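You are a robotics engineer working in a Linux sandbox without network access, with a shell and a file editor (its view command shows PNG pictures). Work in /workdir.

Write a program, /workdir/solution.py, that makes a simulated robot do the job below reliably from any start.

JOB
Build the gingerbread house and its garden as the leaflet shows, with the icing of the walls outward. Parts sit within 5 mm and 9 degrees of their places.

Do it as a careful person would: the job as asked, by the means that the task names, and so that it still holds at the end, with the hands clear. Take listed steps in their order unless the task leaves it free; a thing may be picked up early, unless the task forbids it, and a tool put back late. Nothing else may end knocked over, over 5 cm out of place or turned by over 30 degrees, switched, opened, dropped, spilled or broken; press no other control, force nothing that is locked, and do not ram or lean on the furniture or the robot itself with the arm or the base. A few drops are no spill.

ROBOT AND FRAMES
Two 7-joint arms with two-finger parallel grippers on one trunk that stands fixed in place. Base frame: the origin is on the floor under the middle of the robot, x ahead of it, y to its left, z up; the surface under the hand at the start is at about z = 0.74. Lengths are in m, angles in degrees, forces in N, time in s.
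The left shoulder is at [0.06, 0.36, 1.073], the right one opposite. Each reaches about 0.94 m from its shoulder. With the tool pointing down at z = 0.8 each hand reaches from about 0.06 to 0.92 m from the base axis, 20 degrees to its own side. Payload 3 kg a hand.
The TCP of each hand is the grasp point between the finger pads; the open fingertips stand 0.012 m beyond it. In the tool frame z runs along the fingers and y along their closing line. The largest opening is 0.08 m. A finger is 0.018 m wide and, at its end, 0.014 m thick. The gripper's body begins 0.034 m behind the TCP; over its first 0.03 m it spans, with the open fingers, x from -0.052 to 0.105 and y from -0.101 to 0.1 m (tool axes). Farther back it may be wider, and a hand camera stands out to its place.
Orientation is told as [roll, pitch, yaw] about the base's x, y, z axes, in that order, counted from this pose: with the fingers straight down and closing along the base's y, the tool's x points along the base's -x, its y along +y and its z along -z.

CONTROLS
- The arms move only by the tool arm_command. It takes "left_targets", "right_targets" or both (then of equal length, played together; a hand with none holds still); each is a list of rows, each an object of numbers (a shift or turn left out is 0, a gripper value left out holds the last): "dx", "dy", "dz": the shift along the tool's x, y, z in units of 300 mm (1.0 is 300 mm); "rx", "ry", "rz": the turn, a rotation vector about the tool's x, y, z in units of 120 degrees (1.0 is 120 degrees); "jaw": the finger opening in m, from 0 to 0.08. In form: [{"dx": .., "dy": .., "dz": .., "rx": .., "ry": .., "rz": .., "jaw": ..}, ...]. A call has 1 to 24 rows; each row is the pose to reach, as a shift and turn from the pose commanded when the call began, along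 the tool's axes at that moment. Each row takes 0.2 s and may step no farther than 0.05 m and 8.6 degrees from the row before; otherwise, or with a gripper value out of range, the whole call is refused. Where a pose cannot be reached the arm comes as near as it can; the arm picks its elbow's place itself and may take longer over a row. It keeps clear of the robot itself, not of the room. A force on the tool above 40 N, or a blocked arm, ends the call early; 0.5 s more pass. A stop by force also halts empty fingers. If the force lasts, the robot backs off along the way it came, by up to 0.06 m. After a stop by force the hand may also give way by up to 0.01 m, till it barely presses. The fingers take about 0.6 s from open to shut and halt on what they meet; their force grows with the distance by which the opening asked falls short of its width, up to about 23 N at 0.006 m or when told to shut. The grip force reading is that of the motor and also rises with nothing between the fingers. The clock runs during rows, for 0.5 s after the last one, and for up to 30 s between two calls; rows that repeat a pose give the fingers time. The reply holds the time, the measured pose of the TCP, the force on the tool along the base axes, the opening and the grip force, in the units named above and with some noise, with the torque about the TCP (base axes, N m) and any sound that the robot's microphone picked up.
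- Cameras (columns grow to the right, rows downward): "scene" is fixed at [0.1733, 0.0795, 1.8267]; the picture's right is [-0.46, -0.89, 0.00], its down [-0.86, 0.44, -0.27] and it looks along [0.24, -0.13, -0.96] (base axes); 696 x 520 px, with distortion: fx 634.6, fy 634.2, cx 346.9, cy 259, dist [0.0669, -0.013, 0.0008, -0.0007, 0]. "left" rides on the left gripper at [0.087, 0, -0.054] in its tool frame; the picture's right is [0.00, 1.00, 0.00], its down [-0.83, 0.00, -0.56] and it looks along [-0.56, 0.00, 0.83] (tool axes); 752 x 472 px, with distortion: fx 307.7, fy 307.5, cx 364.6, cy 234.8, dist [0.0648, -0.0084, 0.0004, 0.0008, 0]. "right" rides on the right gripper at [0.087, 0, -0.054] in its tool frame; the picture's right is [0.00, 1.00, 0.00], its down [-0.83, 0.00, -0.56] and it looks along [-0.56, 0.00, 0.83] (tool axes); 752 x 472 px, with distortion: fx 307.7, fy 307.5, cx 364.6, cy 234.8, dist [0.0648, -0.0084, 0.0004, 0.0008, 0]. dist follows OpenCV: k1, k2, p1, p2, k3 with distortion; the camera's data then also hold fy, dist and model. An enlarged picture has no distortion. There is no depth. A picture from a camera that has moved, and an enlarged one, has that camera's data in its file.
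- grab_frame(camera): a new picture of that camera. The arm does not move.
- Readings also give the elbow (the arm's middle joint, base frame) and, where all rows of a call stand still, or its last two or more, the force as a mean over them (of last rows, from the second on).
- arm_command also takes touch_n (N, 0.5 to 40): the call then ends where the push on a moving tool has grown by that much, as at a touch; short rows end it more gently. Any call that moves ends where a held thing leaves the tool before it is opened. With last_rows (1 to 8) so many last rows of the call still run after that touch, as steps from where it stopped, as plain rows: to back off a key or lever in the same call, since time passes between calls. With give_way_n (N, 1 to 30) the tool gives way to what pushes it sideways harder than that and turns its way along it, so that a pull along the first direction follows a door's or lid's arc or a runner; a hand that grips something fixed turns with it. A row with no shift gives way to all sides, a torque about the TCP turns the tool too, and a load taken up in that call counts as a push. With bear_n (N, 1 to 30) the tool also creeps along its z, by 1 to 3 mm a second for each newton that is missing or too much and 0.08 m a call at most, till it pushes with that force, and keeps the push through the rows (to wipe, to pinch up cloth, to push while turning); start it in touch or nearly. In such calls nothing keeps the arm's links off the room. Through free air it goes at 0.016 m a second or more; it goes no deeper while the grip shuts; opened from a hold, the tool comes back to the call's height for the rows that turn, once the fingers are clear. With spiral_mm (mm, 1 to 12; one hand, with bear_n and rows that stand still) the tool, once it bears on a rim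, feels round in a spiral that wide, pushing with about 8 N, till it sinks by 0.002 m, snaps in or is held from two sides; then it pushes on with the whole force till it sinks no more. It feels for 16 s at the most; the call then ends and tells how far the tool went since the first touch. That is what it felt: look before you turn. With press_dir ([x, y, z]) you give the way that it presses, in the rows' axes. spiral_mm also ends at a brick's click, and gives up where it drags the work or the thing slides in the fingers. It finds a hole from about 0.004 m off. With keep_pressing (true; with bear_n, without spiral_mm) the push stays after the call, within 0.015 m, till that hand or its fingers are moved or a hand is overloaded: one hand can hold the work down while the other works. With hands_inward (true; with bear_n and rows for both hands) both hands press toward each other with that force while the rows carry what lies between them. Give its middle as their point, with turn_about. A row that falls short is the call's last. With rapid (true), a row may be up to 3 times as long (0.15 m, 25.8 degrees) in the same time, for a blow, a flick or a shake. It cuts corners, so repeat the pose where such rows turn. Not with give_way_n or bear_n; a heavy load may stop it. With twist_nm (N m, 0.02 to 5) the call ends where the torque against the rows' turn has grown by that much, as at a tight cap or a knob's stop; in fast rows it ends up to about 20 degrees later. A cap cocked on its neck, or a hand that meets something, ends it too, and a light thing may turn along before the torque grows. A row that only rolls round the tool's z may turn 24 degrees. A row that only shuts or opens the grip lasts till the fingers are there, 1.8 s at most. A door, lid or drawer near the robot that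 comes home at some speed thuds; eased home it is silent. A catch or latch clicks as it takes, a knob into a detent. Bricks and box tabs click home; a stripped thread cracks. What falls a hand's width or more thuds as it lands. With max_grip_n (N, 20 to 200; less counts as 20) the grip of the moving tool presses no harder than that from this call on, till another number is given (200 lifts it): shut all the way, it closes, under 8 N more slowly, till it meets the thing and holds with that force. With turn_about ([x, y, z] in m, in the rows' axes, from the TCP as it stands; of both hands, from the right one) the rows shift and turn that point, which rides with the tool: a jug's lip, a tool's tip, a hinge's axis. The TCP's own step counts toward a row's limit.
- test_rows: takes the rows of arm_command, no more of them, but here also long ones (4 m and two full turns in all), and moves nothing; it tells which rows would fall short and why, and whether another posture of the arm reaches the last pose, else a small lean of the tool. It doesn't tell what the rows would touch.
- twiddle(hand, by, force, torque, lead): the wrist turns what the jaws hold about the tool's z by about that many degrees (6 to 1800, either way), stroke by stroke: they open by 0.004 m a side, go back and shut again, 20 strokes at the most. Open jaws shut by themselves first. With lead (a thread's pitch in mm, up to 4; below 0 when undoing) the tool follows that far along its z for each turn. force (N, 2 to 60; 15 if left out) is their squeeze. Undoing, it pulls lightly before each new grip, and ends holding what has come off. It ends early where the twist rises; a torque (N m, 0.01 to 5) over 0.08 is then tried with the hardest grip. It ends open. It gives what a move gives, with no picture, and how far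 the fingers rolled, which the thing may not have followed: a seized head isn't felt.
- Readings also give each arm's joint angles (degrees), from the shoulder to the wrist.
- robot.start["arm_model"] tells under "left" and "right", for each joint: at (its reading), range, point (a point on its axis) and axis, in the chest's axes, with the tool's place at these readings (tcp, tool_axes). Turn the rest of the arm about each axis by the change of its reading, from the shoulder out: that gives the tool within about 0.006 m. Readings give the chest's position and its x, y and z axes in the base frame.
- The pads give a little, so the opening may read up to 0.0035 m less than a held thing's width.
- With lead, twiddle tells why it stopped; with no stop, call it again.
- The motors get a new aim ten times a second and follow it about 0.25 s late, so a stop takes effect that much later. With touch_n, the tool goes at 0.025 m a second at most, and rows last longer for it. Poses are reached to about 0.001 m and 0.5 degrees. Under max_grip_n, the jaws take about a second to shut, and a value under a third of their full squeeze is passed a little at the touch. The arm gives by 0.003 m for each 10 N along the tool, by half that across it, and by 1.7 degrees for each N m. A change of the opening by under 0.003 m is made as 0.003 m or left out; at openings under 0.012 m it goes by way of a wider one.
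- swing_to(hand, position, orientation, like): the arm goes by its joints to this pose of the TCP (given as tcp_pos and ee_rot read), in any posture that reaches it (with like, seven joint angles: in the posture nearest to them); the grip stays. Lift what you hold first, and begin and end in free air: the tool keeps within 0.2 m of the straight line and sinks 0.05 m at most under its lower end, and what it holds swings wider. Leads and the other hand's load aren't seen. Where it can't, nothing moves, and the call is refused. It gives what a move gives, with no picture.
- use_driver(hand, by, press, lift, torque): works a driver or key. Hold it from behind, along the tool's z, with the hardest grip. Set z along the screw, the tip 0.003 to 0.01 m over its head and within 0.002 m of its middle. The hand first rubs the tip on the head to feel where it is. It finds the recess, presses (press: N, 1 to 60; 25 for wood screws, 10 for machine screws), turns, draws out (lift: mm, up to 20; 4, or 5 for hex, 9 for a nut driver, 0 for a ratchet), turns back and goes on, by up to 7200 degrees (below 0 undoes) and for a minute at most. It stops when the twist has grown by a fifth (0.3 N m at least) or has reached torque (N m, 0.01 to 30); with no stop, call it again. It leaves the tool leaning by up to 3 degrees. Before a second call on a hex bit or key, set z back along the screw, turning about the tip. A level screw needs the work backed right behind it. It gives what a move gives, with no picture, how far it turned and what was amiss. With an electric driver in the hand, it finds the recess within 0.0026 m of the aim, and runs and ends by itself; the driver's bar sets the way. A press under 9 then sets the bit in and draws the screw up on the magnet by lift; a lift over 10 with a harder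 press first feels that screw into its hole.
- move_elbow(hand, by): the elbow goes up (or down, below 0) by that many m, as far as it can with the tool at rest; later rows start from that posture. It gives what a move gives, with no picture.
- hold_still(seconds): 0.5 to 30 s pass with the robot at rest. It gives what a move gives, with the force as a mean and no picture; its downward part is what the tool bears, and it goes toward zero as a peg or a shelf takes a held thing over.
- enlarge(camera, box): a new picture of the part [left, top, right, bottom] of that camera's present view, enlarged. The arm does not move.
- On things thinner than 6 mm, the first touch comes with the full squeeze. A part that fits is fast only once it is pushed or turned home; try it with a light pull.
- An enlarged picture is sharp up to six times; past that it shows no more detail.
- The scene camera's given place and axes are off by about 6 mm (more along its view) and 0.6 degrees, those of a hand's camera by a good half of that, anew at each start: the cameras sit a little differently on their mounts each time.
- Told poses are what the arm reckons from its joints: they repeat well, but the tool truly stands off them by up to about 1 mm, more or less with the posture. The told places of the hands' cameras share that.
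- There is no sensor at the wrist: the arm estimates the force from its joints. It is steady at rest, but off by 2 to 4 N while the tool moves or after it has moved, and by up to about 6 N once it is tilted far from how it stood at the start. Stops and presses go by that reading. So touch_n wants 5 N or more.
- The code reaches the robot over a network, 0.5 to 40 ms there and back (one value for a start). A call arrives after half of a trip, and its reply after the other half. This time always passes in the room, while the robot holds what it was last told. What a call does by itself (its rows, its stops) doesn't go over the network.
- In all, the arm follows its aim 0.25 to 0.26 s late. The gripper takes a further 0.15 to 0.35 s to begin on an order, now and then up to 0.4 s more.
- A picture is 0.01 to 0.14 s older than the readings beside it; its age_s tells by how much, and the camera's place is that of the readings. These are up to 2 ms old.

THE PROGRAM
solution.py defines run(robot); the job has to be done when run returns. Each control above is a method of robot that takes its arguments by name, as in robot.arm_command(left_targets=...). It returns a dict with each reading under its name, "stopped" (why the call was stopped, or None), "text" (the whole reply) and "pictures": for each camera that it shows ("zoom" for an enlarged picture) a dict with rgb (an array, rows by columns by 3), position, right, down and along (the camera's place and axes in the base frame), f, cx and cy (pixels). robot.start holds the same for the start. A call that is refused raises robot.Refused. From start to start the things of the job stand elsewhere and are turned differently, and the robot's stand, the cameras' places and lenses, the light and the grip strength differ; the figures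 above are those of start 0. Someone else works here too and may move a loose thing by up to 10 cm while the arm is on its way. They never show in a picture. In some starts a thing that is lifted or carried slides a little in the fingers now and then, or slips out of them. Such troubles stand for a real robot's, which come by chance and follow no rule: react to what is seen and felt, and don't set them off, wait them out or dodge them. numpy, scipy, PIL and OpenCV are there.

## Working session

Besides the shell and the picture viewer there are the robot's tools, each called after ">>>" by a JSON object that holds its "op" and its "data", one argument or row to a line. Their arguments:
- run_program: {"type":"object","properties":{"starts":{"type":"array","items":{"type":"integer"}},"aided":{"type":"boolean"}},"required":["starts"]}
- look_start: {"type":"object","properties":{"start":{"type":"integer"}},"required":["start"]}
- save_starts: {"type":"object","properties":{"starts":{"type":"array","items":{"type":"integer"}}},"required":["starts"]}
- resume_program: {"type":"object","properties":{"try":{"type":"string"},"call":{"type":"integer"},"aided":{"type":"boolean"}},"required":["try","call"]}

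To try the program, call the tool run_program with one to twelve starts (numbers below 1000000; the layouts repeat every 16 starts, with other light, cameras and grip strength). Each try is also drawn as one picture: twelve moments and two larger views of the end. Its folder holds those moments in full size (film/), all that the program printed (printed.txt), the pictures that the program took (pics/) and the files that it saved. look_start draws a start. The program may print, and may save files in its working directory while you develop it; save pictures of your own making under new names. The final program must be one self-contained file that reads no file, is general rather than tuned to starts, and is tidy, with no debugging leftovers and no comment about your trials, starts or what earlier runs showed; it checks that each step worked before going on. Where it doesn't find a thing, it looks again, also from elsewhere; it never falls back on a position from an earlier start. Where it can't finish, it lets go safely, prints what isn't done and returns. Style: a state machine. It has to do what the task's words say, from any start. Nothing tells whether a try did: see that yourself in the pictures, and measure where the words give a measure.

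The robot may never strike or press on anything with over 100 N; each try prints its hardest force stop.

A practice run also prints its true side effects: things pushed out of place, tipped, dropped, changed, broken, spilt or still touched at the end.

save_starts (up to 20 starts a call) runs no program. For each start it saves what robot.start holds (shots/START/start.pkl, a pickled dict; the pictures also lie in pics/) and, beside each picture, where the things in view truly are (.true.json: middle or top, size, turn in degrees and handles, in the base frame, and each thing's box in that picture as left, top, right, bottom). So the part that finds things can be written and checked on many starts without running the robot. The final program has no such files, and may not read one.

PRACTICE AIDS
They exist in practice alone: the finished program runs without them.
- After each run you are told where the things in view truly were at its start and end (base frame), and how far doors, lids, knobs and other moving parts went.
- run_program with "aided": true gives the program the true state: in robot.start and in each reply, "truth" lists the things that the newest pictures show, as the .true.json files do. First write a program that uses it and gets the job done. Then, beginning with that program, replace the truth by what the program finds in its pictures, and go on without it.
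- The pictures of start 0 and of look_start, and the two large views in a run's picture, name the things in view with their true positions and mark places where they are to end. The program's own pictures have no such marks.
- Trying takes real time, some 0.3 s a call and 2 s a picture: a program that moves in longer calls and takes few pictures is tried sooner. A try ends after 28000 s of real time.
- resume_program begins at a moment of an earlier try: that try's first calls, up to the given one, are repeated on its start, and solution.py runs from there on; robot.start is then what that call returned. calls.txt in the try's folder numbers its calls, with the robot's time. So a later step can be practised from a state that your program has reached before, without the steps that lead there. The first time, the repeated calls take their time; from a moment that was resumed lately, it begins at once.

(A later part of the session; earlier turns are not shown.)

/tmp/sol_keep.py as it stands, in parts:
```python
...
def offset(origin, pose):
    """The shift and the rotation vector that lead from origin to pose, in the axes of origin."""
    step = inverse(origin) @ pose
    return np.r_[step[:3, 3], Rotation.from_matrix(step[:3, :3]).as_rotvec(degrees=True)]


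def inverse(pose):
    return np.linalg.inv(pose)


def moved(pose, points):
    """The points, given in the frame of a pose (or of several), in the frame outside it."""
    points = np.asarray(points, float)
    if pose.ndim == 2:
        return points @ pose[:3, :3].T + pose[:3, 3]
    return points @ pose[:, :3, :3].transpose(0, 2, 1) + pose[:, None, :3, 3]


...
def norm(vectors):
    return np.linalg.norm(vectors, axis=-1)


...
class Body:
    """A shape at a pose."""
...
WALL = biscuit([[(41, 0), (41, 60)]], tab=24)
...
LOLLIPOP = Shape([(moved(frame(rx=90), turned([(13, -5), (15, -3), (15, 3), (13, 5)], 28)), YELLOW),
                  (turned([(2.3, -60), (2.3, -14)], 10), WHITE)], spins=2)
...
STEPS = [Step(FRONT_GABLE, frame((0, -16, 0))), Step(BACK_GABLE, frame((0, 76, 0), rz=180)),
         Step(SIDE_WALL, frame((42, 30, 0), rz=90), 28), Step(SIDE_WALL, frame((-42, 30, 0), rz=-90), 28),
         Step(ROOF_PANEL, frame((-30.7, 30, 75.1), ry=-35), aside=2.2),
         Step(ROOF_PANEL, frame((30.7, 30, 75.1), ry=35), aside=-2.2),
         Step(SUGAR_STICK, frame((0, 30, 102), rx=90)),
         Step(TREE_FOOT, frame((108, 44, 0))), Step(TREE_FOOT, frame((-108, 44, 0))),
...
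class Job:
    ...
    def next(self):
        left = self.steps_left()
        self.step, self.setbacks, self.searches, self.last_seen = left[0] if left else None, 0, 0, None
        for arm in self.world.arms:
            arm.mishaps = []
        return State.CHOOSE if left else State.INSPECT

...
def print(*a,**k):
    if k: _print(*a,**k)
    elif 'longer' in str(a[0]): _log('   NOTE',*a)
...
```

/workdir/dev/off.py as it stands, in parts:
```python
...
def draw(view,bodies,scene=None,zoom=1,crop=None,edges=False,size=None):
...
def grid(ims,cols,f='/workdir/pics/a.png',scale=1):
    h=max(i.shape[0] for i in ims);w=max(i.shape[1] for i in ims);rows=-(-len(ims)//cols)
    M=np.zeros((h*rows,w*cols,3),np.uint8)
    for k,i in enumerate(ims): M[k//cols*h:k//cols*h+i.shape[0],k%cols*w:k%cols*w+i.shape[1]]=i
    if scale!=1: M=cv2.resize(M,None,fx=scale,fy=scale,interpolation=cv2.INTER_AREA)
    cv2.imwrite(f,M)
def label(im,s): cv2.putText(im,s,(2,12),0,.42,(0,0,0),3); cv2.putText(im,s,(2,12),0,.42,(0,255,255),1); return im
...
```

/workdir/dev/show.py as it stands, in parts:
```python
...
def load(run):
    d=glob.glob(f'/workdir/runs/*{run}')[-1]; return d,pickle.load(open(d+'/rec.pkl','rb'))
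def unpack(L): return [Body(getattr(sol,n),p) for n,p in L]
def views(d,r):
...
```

View /workdir/pics/a.png

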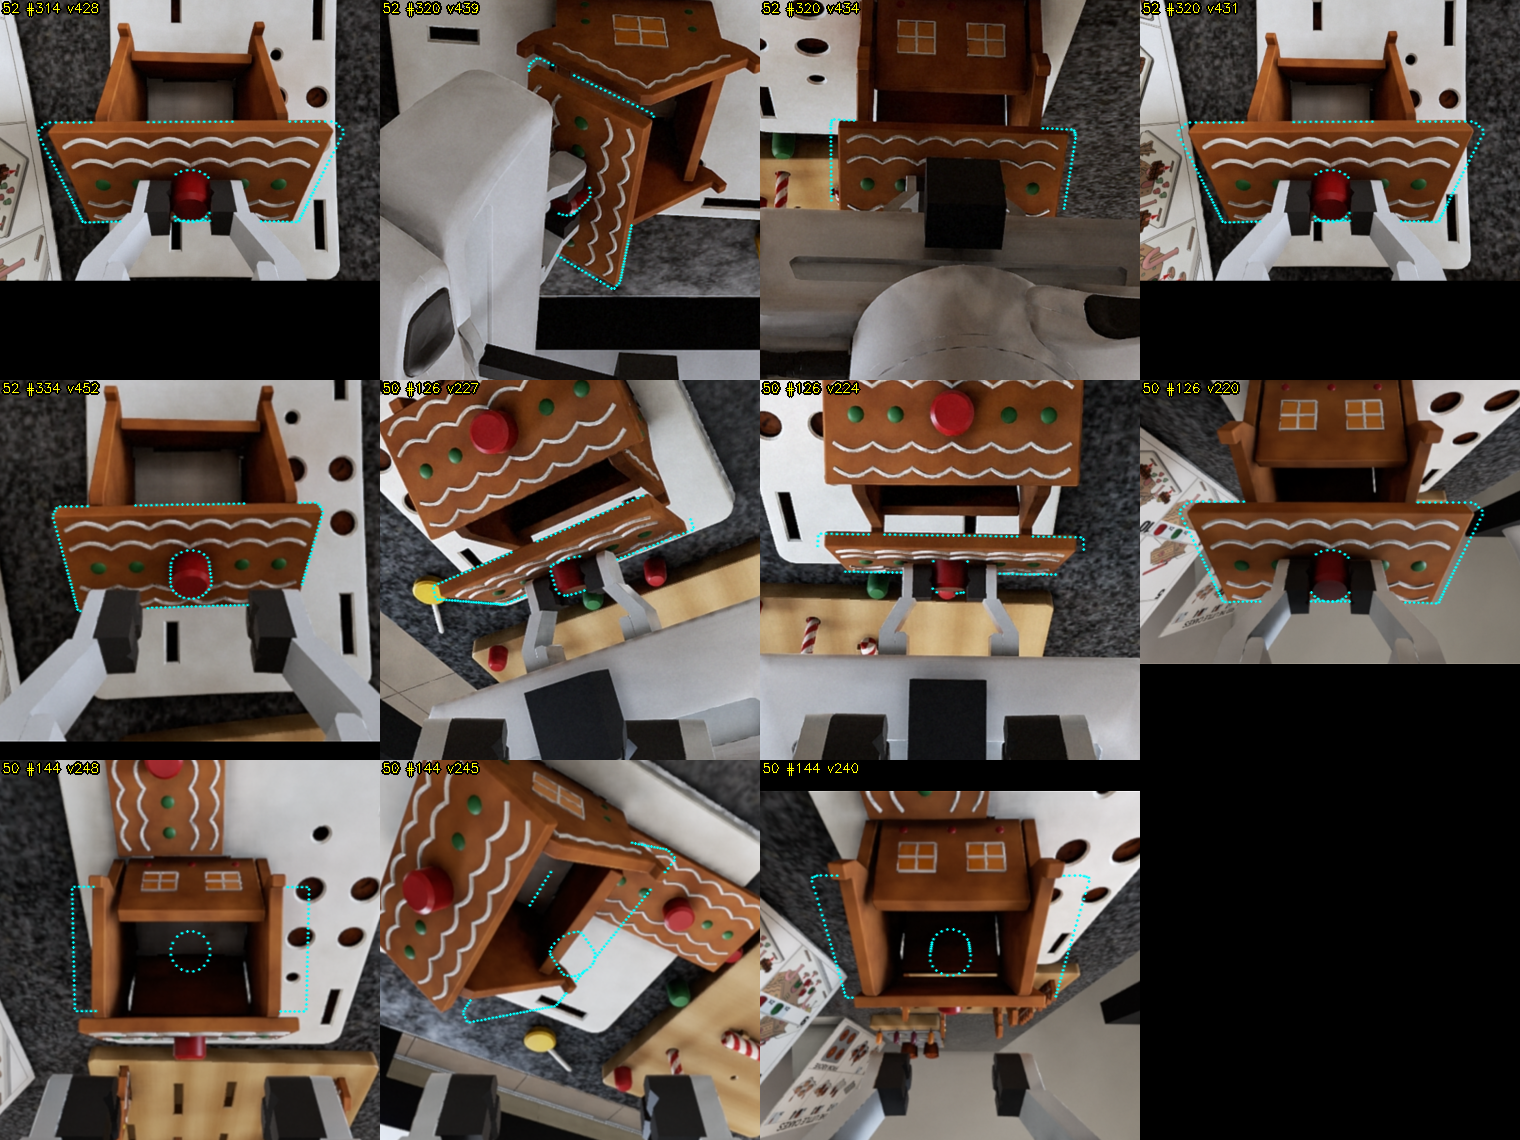

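```bash
cd /workdir/dev; cat > t14.py <<'E'
from show import *
# slip alarms of a shape: tight | loose
ims=[]; name=sys.argv[1]
for run in sys.argv[2:]:
    d,R=load(run); L=[(k,r) for k,r in enumerate(R['rec']) if r['who']=='has_slipped' and name in r['name']]
    P=[(a,b) for a,b in zip(L[::2],L[1::2]) if b[1]['q']>a[1]['q']+.15]
    for pair in P[:1]+P[1:][-1:]:
        for k,r in pair:
            b=Body(getattr(sol,r['name']),r['pose']); v=views(d,r)[0]
            ims.append(label(draw(v,[b],unpack(r['scene']),crop=b,size=380),f"{run[-2:]} #{k} {r['state']} q{r['q']:.2f} {offset(r['start'],r['pose']).round().astype(int)}"))
grid(ims[:12],4)
E
python t14.py CANE 024_start{50,52,56}
```

```text
(no output)
```

View /workdir/pics/a.png

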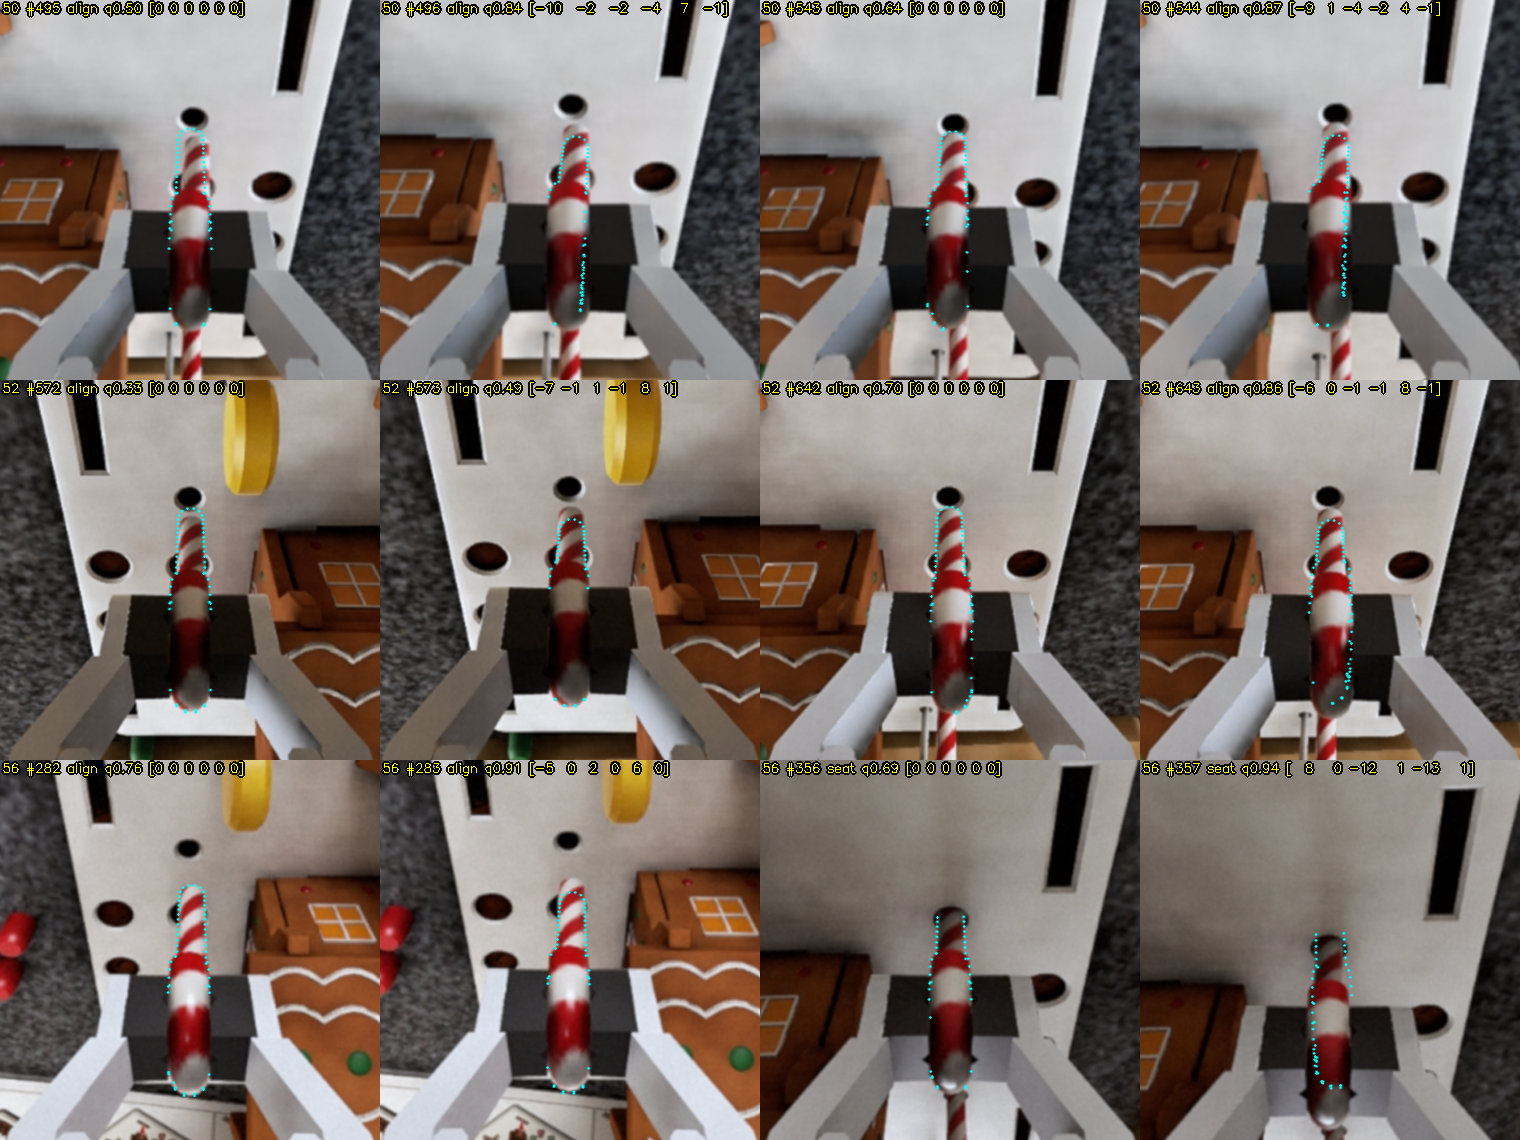

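```bash
cd /workdir/dev; for s in 50 51 52 54 56 59; do echo == $s; grep -n "judge LOLLI\|no longer\|^11 \(RELEASE\|PICK\)\|lollipop .* cost" ../runs/024_start$s/log.txt | grep -v "v\[[0-9]*\] " | cut -d: -f2- | cut -c1-135 | sed 's/  */ /g' | grep -v "^11" | head -16; done
```

```text
== 50
 lollipop right cost 4.1 w 29.3 hold [ -0. -11.7 1. 90. -90. 0. ] gap 7 tool [ 412.6 -177.7 756.5 0.1 0.4 60.3]
 lollipop right cost 5.4 w 29.3 hold [ 0. 11.7 1. 0. 50. 90. ] gap 7 tool [ 628.5 -390.7 773.8 -0. -40.1 133.3]
 #337 judge LOLLIPOP v[570, 567, 558] q=0.39/0.46 d=[-2.2 -3. 0.2 1.8 -0.9 0.3]
 #338 judge LOLLIPOP v[570, 567, 558] q=0.83/0.97 d=[-5.8 -3.4 -2.4 3. -5.8 0.5]
 lollipop left cost 2.0 w 10 hold [ 4. 0. 4. -0. -20. 180.] gap 7 tool [530.3 43.7 806.6 -2.4 -14.1 -88.5]
 #395 judge LOLLIPOP v[650, 647, 642] q=0.05/0.08 d=[-0.6 -2.2 0.1 0.8 -0.2 -0.8]
 #396 judge LOLLIPOP v[650, 647, 642] q=0.51/0.87 d=[-5. -5.4 -2. 5.7 -5.4 2.5]
 lollipop left cost 3.1 w 10 hold [ 0. 0. 3. 0. 50. 0.] gap 7 tool [532.7 40.1 805.2 7. 44. 96.6]
 #429 judge LOLLIPOP v[701, 698, 694] q=0.04/0.02 d=[-2. -0.2 -1. -0. -0.8 0.2]
 #430 judge LOLLIPOP v[701, 698, 694] q=0.76/0.93 d=[-3.6 -5.8 -2.5 5.3 -3.7 -0.4]
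 lollipop left cost 1.6 w 10 hold [ -4. 0. 4. 0. -20. 0.] gap 7 tool [532.8 46.5 806.6 -2.3 -16.5 -88.1]
== 51
 lollipop left cost 4.1 w 29.3 hold [ -0. -11.7 2.5 90. -90. 0. ] gap 7 tool [ 283.3 -204.4 757.3 0. -0.2 -155.7]
 lollipop right cost 6.7 w 29.3 hold [ 0. 11.7 1. -0. 60. 90. ] gap 7 tool [ 517.8 -247.8 774.5 0.1 -29.9 -46.6]
 lollipop left cost 1.8 w 10 hold [ 0. 0. 3. 0. 0. -180.] gap 7 tool [447.7 119.9 806.9 -4.9 -38.9 -87. ]
 #350 judge LOLLIPOP v[613, 610, 606] q=0.03/0.01 d=[ 1. -0.3 -0.7 0.2 0.4 0.1]
 #351 judge LOLLIPOP v[613, 610, 606] q=0.63/0.76 d=[ 4.1 6.1 -2.3 -1.7 0.7 -2.2]
 lollipop left cost 0.9 w 10 hold [ 0. 0. 3. 0. -0. 0.] gap 7 tool [438. 119. 806.8 3.4 -1.4 -88. ]
 #384 judge LOLLIPOP v[669, 666, 661] q=0.52/0.67 d=[ 3.3 1.1 0.1 0.2 1.4 -0.2]
 #385 judge LOLLIPOP v[669, 666, 661] q=0.90/1.00 d=[ 6.8 1.1 -2.3 -0.6 -1.1 -1.1]
 lollipop left cost 2.2 w 10 hold [ 4. 0. 4. 0. 0. -180.] gap 7 tool [444.2 111. 807.7 -0.5 -1.1 -90.2]
 #418 judge LOLLIPOP v[719, 716, 711] q=0.33/0.02 d=[-1.3 1.7 -0.1 -0.2 -0.7 -4.3]
 #419 judge LOLLIPOP v[719, 716, 711] q=0.68/0.91 d=[-4.3 6.8 -2.1 -4.5 -5.1 -5.4]
 lollipop left cost 0.9 w 10 hold [ 0. 0. 3. 0. -0. 0.] gap 7 tool [436.4 109.3 806.7 4.4 5. -92. ]
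== 52
 lollipop left cost 7.1 w 10 hold [ 4. 0. 4. -0. -50. 180.] gap 3 tool [331.9 -85.1 760. -0.2 26.1 24. ]
 #492 judge LOLLIPOP v[724, 721, 715] q=0.14/0.07 d=[-1. 1.1 -3.9 -0. -0.5 0.1]
 #493 judge LOLLIPOP v[724, 721, 715] q=0.33/0.47 d=[ 3.4 -6.1 -2. 6.9 2. -1.1]
 lollipop left cost 1.9 w 10 hold [ 0. 0. 3. -0. -20. 180.] gap 7 tool [464. 159.4 806.1 -7.9 -39.4 -90.5]
 lollipop left cost 2.4 w 10 hold [ 0. 0. 3. 0. 20. 0.] gap 7 tool [463.8 159.4 806. 7.7 39.4 89.4]
 #536 judge LOLLIPOP v[807, 804, 799] q=0.02/0.00 d=[ 0.7 0.4 0.1 -0.2 0.3 0.1]
 #537 judge LOLLIPOP v[807, 804, 799] q=0.71/0.72 d=[ 4.9 5.6 -2. -1.7 1.2 -1.7]
 lollipop left cost 1.1 w 10 hold [ 0. 0. 3. 0. 0. -180.] gap 7 tool [451.7 160.5 806. 7.7 -1.6 -93.8]
 NOTE side wall: no longer in its place
 #833 judge LOLLIPOP v[1225, 1229, 1232, 1235] q=0.82/0.85 d=[ 0.2 0. 0.7 0.5 0.1 -0.4]
 #834 judge LOLLIPOP v[1225, 1229, 1232, 1235] q=0.81/0.69 d=[ 0.3 0.1 0.9 0.9 -0.1 -0.4]
 #879 judge LOLLIPOP v[1252, 1256, 1259, 1262] q=0.77/0.85 d=[ 0.1 0.1 0.6 0.4 0.1 -0.4]
 #880 judge LOLLIPOP v[1252, 1256, 1259, 1262] q=0.76/0.83 d=[ 0.2 0.1 0.7 0.7 1.2 -0.4]
== 54
 lollipop left cost 8.2 w 29.3 hold [ 0. 11.7 1. -0. 60. 90. ] gap 7 tool [ 390.4 -121.1 757.2 -0. -30.1 -36.4]
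 #499 judge LOLLIPOP v[782, 786, 789, 792] q=0.88/0.92 d=[ 2.3 0.9 0.8 -0.4 1. 3.1]
 #500 judge LOLLIPOP v[782, 786, 789, 792] q=0.88/0.92 d=[ 2.4 0.9 1. -0.6 -0.2 4.5]
 #503 judge LOLLIPOP v[808, 805] q=0.71/0.68 d=[ 2.3 2.1 -0.5 -0.5 1.1 2.8]
 #504 judge LOLLIPOP v[808, 805] q=0.86/0.95 d=[ 2.7 2.7 -0.3 3.2 7.5 3.8]
 NOTE lollipop: no longer in its place
 lollipop left cost 0.7 w 10 hold [ 0. 0. 3. 0. -0. 0.] gap 7 tool [544. 106.8 806.2 3.1 -9.3 -86.9]
 #545 judge LOLLIPOP v[860, 856, 851] q=0.12/0.02 d=[ 1.3 -0.2 0.2 -0. 0.1 0. ]
 #546 judge LOLLIPOP v[860, 856, 851] q=0.75/0.63 d=[ 4.3 -4.5 -1.3 9.6 4.8 0. ]
 lollipop left cost 0.7 w 10 hold [ 0. 0. 3. 0. 0. -180.] gap 7 tool [542.8 95.9 807.1 6.7 3.7 -92.4]
 #616 judge LOLLIPOP v[909, 913, 916, 919] q=0.93/1.00 d=[-0.1 -0.2 -0.5 0.2 0. 0.1]
 #617 judge LOLLIPOP v[909, 913, 916, 919] q=0.94/1.00 d=[-0.1 -0.2 -0.5 0.6 2.4 0.1]
== 56
 lollipop right cost 2.7 w 10 hold [ 4. 0. 4. 0. 35. 0.] gap 7 tool [ 468.5 -222.5 778.4 0.3 -22.4 -149.7]
 #503 judge LOLLIPOP v[818, 821, 825, 828] q=0.78/1.00 d=[ 4.3 -0.1 0. 0.3 1.8 -0.2]
 #504 judge LOLLIPOP v[818, 821, 825, 828] q=0.83/0.97 d=[ 5.1 -0.6 -1. 1.3 1.8 -0.5]
 #507 judge LOLLIPOP v[835, 831] q=0.33/0.14 d=[ 0.4 -0.3 -0.1 -2. 0.2 1.6]
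 #508 judge LOLLIPOP v[835, 831] q=0.80/0.67 d=[ 5.8 -0.3 -1.6 -3.8 -0.1 2.2]
 NOTE lollipop: no longer in its place
 lollipop right cost 1.7 w 10 hold [ 0. 0. 3. 0. 20. 0.] gap 7 tool [ 470.7 -27.8 806.8 1. 19.7 -163.1]
 #553 judge LOLLIPOP v[891, 888, 883] q=0.35/0.01 d=[ 0.6 1.4 -1.8 -0.7 0.3 -0.2]
 #554 judge LOLLIPOP v[891, 888, 883] q=0.79/0.64 d=[ 2.2 5.9 -1.5 -5.9 1.2 -0.2]
 #590 judge LOLLIPOP v[894, 897, 901, 904] q=0.69/0.45 d=[-0.3 -0.8 0.2 -0.2 -0.1 -0.4]
 #591 judge LOLLIPOP v[894, 897, 901, 904] q=0.67/0.50 d=[-0.5 -0.8 0.3 -0.9 -2.3 -0.2]
== 59
 lollipop right cost 4.4 w 29.3 hold [ -0. -11.7 1. 90. -90. 0. ] gap 7 tool [ 395.1 -195.3 756.5 0. 0.1 95.4]
 lollipop right cost 5.1 w 29.3 hold [ -0. -11.7 2.5 0. -40. 90. ] gap 7 tool [ 615.9 -349.3 773.4 0.2 50.1 88.2]
```

```bash
cd /workdir/dev; python - <<'E'
from show import *
ims=[]
for run,ks in (('024_start50',(338,430)),('024_start51',(385,)),('024_start56',(508,))):
    d,R=load(run)
    for k in ks:
        r=R['rec'][k]; b=Body(getattr(sol,r['name']),r['pose']); base=unpack(r['scene'])[0].pose
        print(run,k,offset(base@STEPS[11].goal,r['pose']),'foot',moved(inverse(base)@r['pose'],[(0,0,-60),(0,0,-46)]).ravel())
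        for v in views(d,r): ims.append(label(draw(v,[b],unpack(r['scene']),crop=b,size=380),f"{run[-2:]} #{k} v{v.n}"))
grid(ims,4)
import json
for f in glob.glob('/workdir/shots/0/pics/*.true.json')+glob.glob('/workdir/shots/1/pics/*.true.json'):
    for t in json.load(open(f)):
        if 'lolli' in t['name']: print(t)
E
```

```text
024_start50 338 [   5.82    3.38   -2.37   -9.08   -4.68 -179.18] foot [-116.23  -37.77  -15.98 -114.82  -37.04   -2.07]
024_start50 430 [  3.62   5.75  -2.54   5.81   8.3  179.31] foot [-116.28  -37.77  -16.16 -115.37  -36.48   -2.25]
024_start51 385 [ 6.83  1.14 -2.27 -0.62 -1.13 -1.12] foot [-108.    -37.52  -16.25 -108.27  -37.37   -2.26]
024_start56 508 [  -6.74    2.53   -1.8     0.44    4.62 -178.23] foot [-122.49  -32.36  -15.72 -122.55  -33.09   -1.73]Traceback (most recent call last):
  File "<stdin>", line 13, in <module>
TypeError: string indices must be integers, not 'str'
```

View /workdir/pics/a.png

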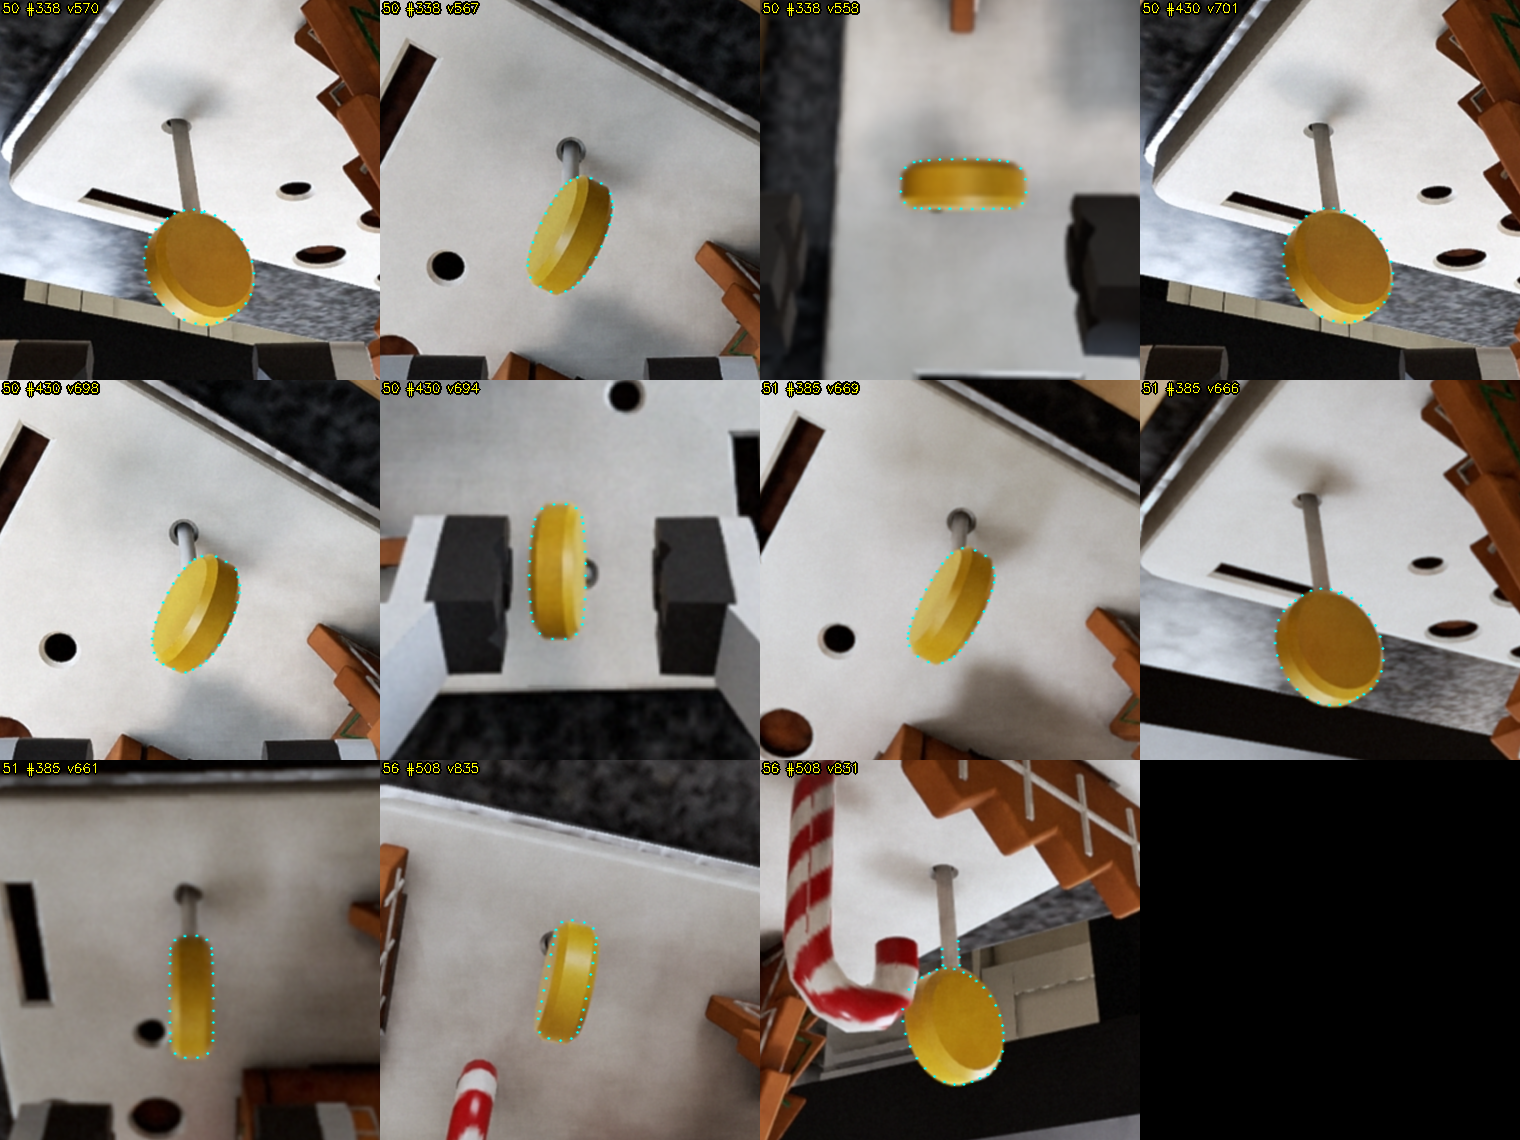

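```bash
cd /workdir/dev; python - <<'E'
import json,glob
seen=set()
for f in sorted(glob.glob('/workdir/shots/*/pics/*.true.json')):
    J=json.load(open(f))
    if not seen: print(J.keys()); seen.add(0)
    for k,v in J.items():
        if isinstance(v,list):
            for t in v:
                if isinstance(t,dict) and 'lolli' in str(t) and len(seen)<5: print(f[14:],k,t); seen.add(f)
from show import *
for run in '48 49 50 51 52 54 56 59'.split():
    d,R=load('024_start'+run); out=[]
    for r in R['rec']:
        if r['who']=='judge' and r['name']=='LOLLIPOP' and r['q']>.7:
            c=moved(inverse(r['scene'][0][1]),r['pose'][:3,3])-(-116,-38,0); s=f"{r['state'][0]}{norm(c[:2]):.1f}/{c[2]:.1f}"
            out.append(s)
    print(run,*out[1::2])
E
ls /workdir/start0 /workdir/start0/pics
```

```text
dict_keys(['time_s', 'things'])
48
49 v3.4/42.5
50 v6.7/43.6 v6.8/42.8 v0.2/44.4
51 v8.3/41.7 v9.1/41.5
52 v7.4/44.0 v0.3/42.8 i1.0/45.0 i0.8/44.8
54 v4.2/43.9 i6.7/44.7 i8.0/43.4 v6.2/44.7 v0.8/44.3 i0.3/44.7
56 v2.7/44.1 i6.7/44.8 v7.7/42.3
59 v5.5/44.3
/workdir/start0:
pics

/workdir/start0/pics:
000_left.json
000_left.png
000_right.json
000_right.png
000_scene.json
000_scene.png
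```

View /workdir/runs/024_start56/film.png

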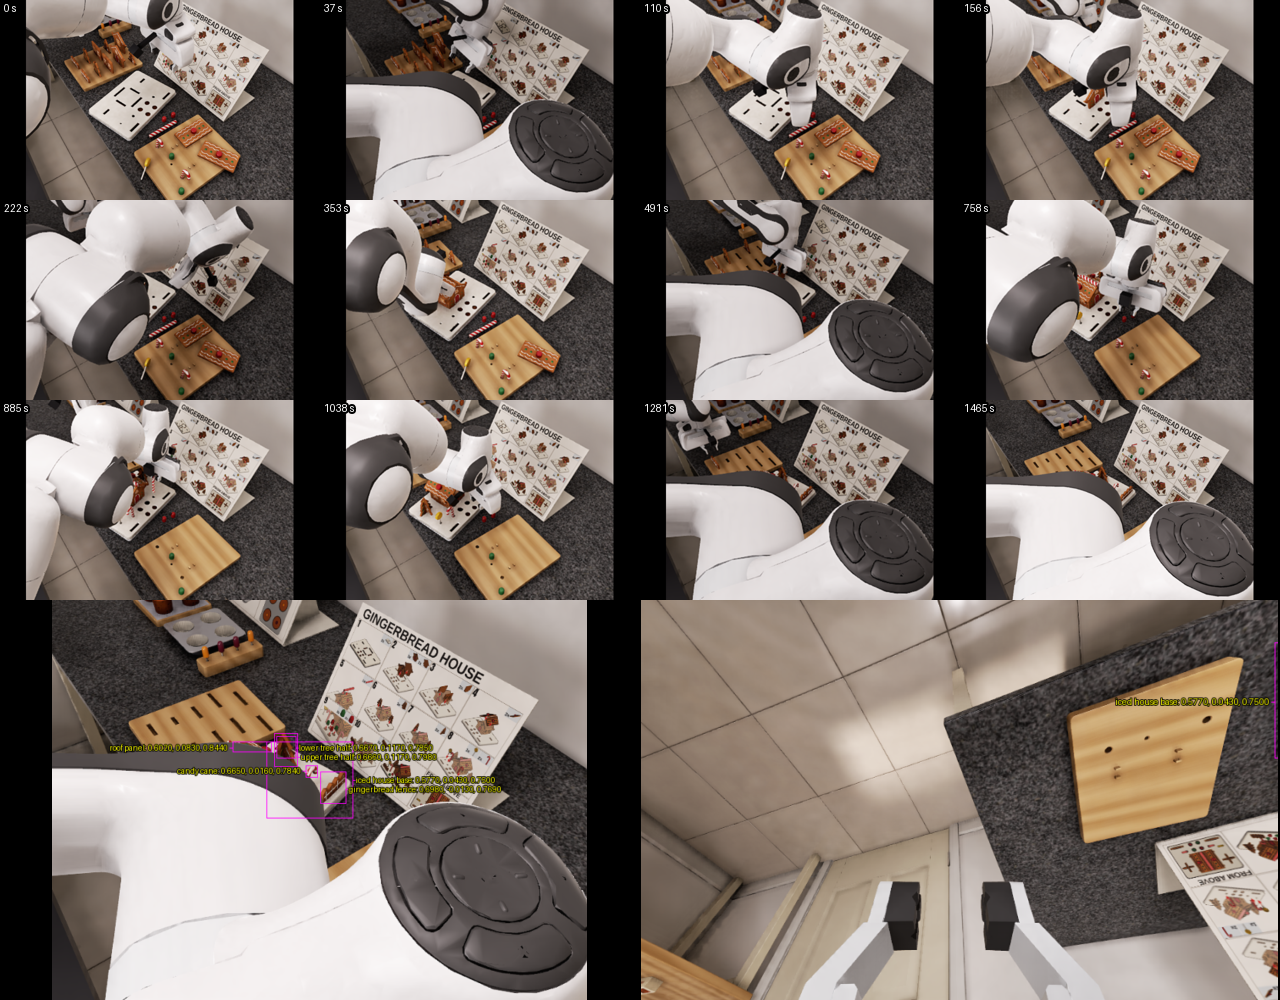

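```bash
cd /workdir/dev; awk '/^12 CHOOSE/,/^12 RECOVER/' ../runs/024_start51/log.txt | grep -v "follow\|anchor" | cut -c1-190 | head -32; echo; grep -B3 -A6 "STOP.*40 N" ../runs/024_start48/log.txt | cut -c1-300;  awk '/^11 PICK/,/^11 SEARCH/' ../runs/024_start48/log.txt | cut -c1-200 | head; grep -B4 -A3 "MEAS.*held up\|SETBACK the left hand was held" ../runs/024_start56/log.txt | cut -c1-200 | head -12
```

```text
12 CHOOSE call 878 clock 1422
12 STUDY call 878 clock 1422
   #530 fit_part CANE v[882, 886] q=0.90/0.89 d=[-1.9  2.2  0.7 -0.5  0.1 -0.3] T [-0.9  0.2 -0.4] 3
12 PLAN call 886 clock 1436
   candy cane right cost 3.1 w 9.8 hold [17.  0. 54.  0. 15.  0.] gap 7 tool [ 388.4 -396.7  811.5    0.4   17.3  -92.3]
12 PICK call 886 clock 1436
   #531 approach CANE v[891] q=0.88/0.88 d=[ 0.4 -0.6  0.1 -0.3  0.1  1.1] T [-0.6  0.7 -0.4] 3
   opening 9.1 squeeze 20 width 9.8
12 CARRY call 895 clock 1455
   cost 0.9 gap 7 drop 1.5 height 34 tool [431.3  76.7 813.9  -0.   15.   90.5]
12 ALIGN call 899 clock 1468
   #534 has_slipped CANE v[901] q=0.92/0.92 d=[ 0.6  0.6 -0.8  0.4 -0.9  0.1] T [-1.4 -1.4  0.3] 0
   #535 has_slipped CANE v[901] q=0.94/0.94 d=[ 0.8  0.9 -0.6  0.9 -2.   0.5] T [-1.3 -0.8  0.1] 0
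12 MEASURE call 901 clock 1469
   #540 measure CANE v[911, 908, 904] q=0.67/0.90 d=[-1.5  0.4  0.2  0.4  1.1  0.8] T [-1.7 -0.5 -0.9] 1
   #541 measure CANE v[911, 908, 904] q=0.70/0.94 d=[-1.3  0.5  6.9  0.5  1.2  0.9] T [-1.7 -0.7 -0.6] 1
   #542 measure CANE v[911, 908, 904] q=0.59/1.00 d=[-5.3  1.4  1.9  1.5  2.8  1. ] T [-1.1 -2.   1.5] 1
   #543 measure CANE v[911, 908, 904] q=0.49/0.71 d=[-2.7  2.5 -0.1  2.8  4.9  2.1]
   cpu 4.0
   held [-1.5  0.4  0.2  0.4  1.1  0.8]
12 ALIGN call 911 clock 1485
   #546 has_slipped CANE v[913] q=0.95/0.95 d=[ 2.   0.3 -1.   0.3 -1.9  0. ] T [-1.7 -1.9 -0.2] 1
   #547 has_slipped CANE v[913] q=1.00/1.00 d=[ 2.4  0.4 -0.9  0.4 -3.3  0.2] T [-1.6 -1.3 -0.4] 1
12 ALIGN call 915 clock 1490
   #550 has_slipped CANE v[917] q=0.92/0.92 d=[ 1.8  0.2 -1.   0.1 -1.6 -0. ] T [-1.2 -0.9  0.4] 1
   #551 has_slipped CANE v[917] q=0.96/0.96 d=[ 2.9  0.5 -1.6  0.5 -2.7  0.1] T [-1.1 -1.1  0.9] 1
12 SEAT call 917 clock 1491
   STOP 918 arm_command row 4 (right hand): the force on the tool changed by as much as was asked; the commanded pose now lies on the row's line, as far along as the tool got [array([ 0. , -
   SETBACK the right hand was held up
12 RECOVER call 918 clock 1492
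12 CHOOSE call 1027 clock 1624
12 STUDY call 1027 clock 1624

   cpu 8.7
6 DRAG call 559 clock 880
   #388 approach STICK v[563] q=0.63/0.63 d=[ 0.3  0.1 -0.1  0.1  0.   0. ] T [ 0.4 -0.8  0.2] 120
   STOP 566 arm_command row 6 (right hand): the force on the tool passed its limit at 40 N (the readings are from after the stop); the commanded pose is now the measured one [array([-2.1,  0.1,  0.3]), array([-2.3,  0. ,  0.8])]
6 STUDY call 567 clock 906
   #389 refine STICK v[570, 574] q=0.91/0.82 d=[  0.1  -0.3  -3.  180.   -0.   -0.1] T [ 0.5 -0.7 -0.1] 120
      at [ 471.5 -174.3  747.1  153.3   89.9  -22.9] rivals [(0.91, 180)]
6 PLAN call 574 clock 916
   cpu 8.7
6 DRAG call 574 clock 916
11 PICK call 741 clock 1198
   #478 approach LOLLIPOP v[745] q=1.00/1.00 d=[ 0.5 -1.   0.   0.1  0.  -0.1]
   opening 9.7 squeeze 1 width 10
11 CARRY call 749 clock 1215
   SETBACK the part slipped out of the fingers
11 RECOVER call 749 clock 1215
11 CHOOSE call 752 clock 1219
11 SEARCH call 752 clock 1219
   #301 has_slipped CANE v[533] q=0.93/0.93 d=[-5.4 -1.2  1.  -1.1  6.5  0.7] T [ 3.2  1.6 -0.5] 1
13 MEASURE call 533 clock 858
   #302 follow BASE v[536] q=0.92/0.92 d=[-0.5  0.4 -0.2 -0.   0.   0. ] T [1.  0.  0.8] 0
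   #303 anchor BASE v[536] q=0.92/0.92 d=[-0.5  0.4 -0.2 -0.   0.   0. ]
   SETBACK the left hand was held up
13 RECOVER call 542 clock 876
13 CARRY call 543 clock 877
   cost 0.9 gap 7 drop 1.5 height 26 tool [ 667.6   16.9  813.4   -0.     0.  -162.5]
--
   #307 has_slipped CANE v[546] q=0.85/0.85 d=[-6.  -1.1  0.3 -1.   6.1  0.7] T [ 2.9  1.4 -0.3] 1
13 MEASURE call 546 clock 880
   #308 follow BASE v[549] q=0.94/0.94 d=[-0.4  0.2 -0.2 -0.   0.   0. ] T [0.8 0.1 0.8] 0
```

```bash
cd /workdir/dev; python - <<'E'
from show import *
ims=[]
for run,ks in (('024_start51',(540,550)),):
    d,R=load(run)
    for k in ks:
        r=R['rec'][k]; b=Body(getattr(sol,r['name']),r['pose']); sc=unpack(r['scene'])
        big=Body(WALL,r['pose'])
        for v in views(d,r): ims.append(label(draw(v,[b]+[x for x in sc if x.shape is LOLLIPOP],sc,crop=big,size=500),f"{run[-2:]} #{k} v{v.n}"))
d,R=load('024_start48'); r=R['rec'][478]; b=Body(LOLLIPOP,r['pose']); ims.append(draw(views(d,r)[0],[b],crop=b,size=500))
k=next(i for i,r in enumerate(R['rec']) if i>478 and len(r['views'])>2); ims.append(cv2.resize(draw(views(d,R['rec'][k])[0],[]),(500,314)))
grid(ims,3)
E
sed -n 744,754p ../runs/024_start48/calls.txt; sed -n 536,544p ../runs/024_start56/calls.txt;  sed -n 563,568p ../runs/024_start48/calls.txt; awk '/^11 SEARCH/,/^12 CHOOSE/' ../runs/024_start48/log.txt | grep LOLL | cut -c1-150
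```

```text
744 1206.5 s hold_still
745 1206.5 s enlarge
746 1208.7 s arm_command
747 1210.8 s arm_command
748 1213.0 s arm_command
749 1214.9 s arm_command
750 1216.4 s arm_command
751 1217.8 s arm_command
752 1219.1 s arm_command
753 1220.9 s swing_to
754 1222.0 s hold_still
536 860.7 s grab_frame
537 865.4 s swing_to
538 866.4 s hold_still
539 866.4 s enlarge
540 869.6 s arm_command
541 872.7 s swing_to
542 876.1 s arm_command
543 876.8 s arm_command
544 878.9 s arm_command
563 898.0 s enlarge
564 900.6 s arm_command
565 902.3 s arm_command
566 903.9 s arm_command
567 906.2 s arm_command
568 908.7 s swing_to
   #496 refine LOLLIPOP v[772, 776, 779] q=0.65/0.52 d=[-0.1  0.  -0.   0.1  1.3  0.1]
   #497 refine LOLLIPOP v[782, 786] q=0.50/0.51 d=[0.2 0.3 0.4 0.7 6.9 0.2]
   #508 refine LOLLIPOP v[797, 801, 805] q=0.54/0.54 d=[ 0.   0.   0.  -0.9 -2.1 -0.1]
   #509 refine LOLLIPOP v[808, 812] q=0.51/0.54 d=[ 0.1  0.1 -0.3 -0.6 -3.6 -1.1]
   #518 refine LOLLIPOP v[823, 827, 830] q=0.74/0.53 d=[0.  0.  0.  0.1 3.9 0. ]
   #519 refine LOLLIPOP v[833, 837] q=0.52/0.53 d=[ 0.2  0.6 -0.2  0.2  5.1 -0.5]
   #528 refine LOLLIPOP v[848, 852, 855] q=0.68/0.54 d=[-0.1 -0.  -0.   0.4  2.6  0. ]
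   #529 refine LOLLIPOP v[858, 862] q=0.50/0.47 d=[-0.1 -0.5 -0.9 -0.7 -5.2 -0.7]
```

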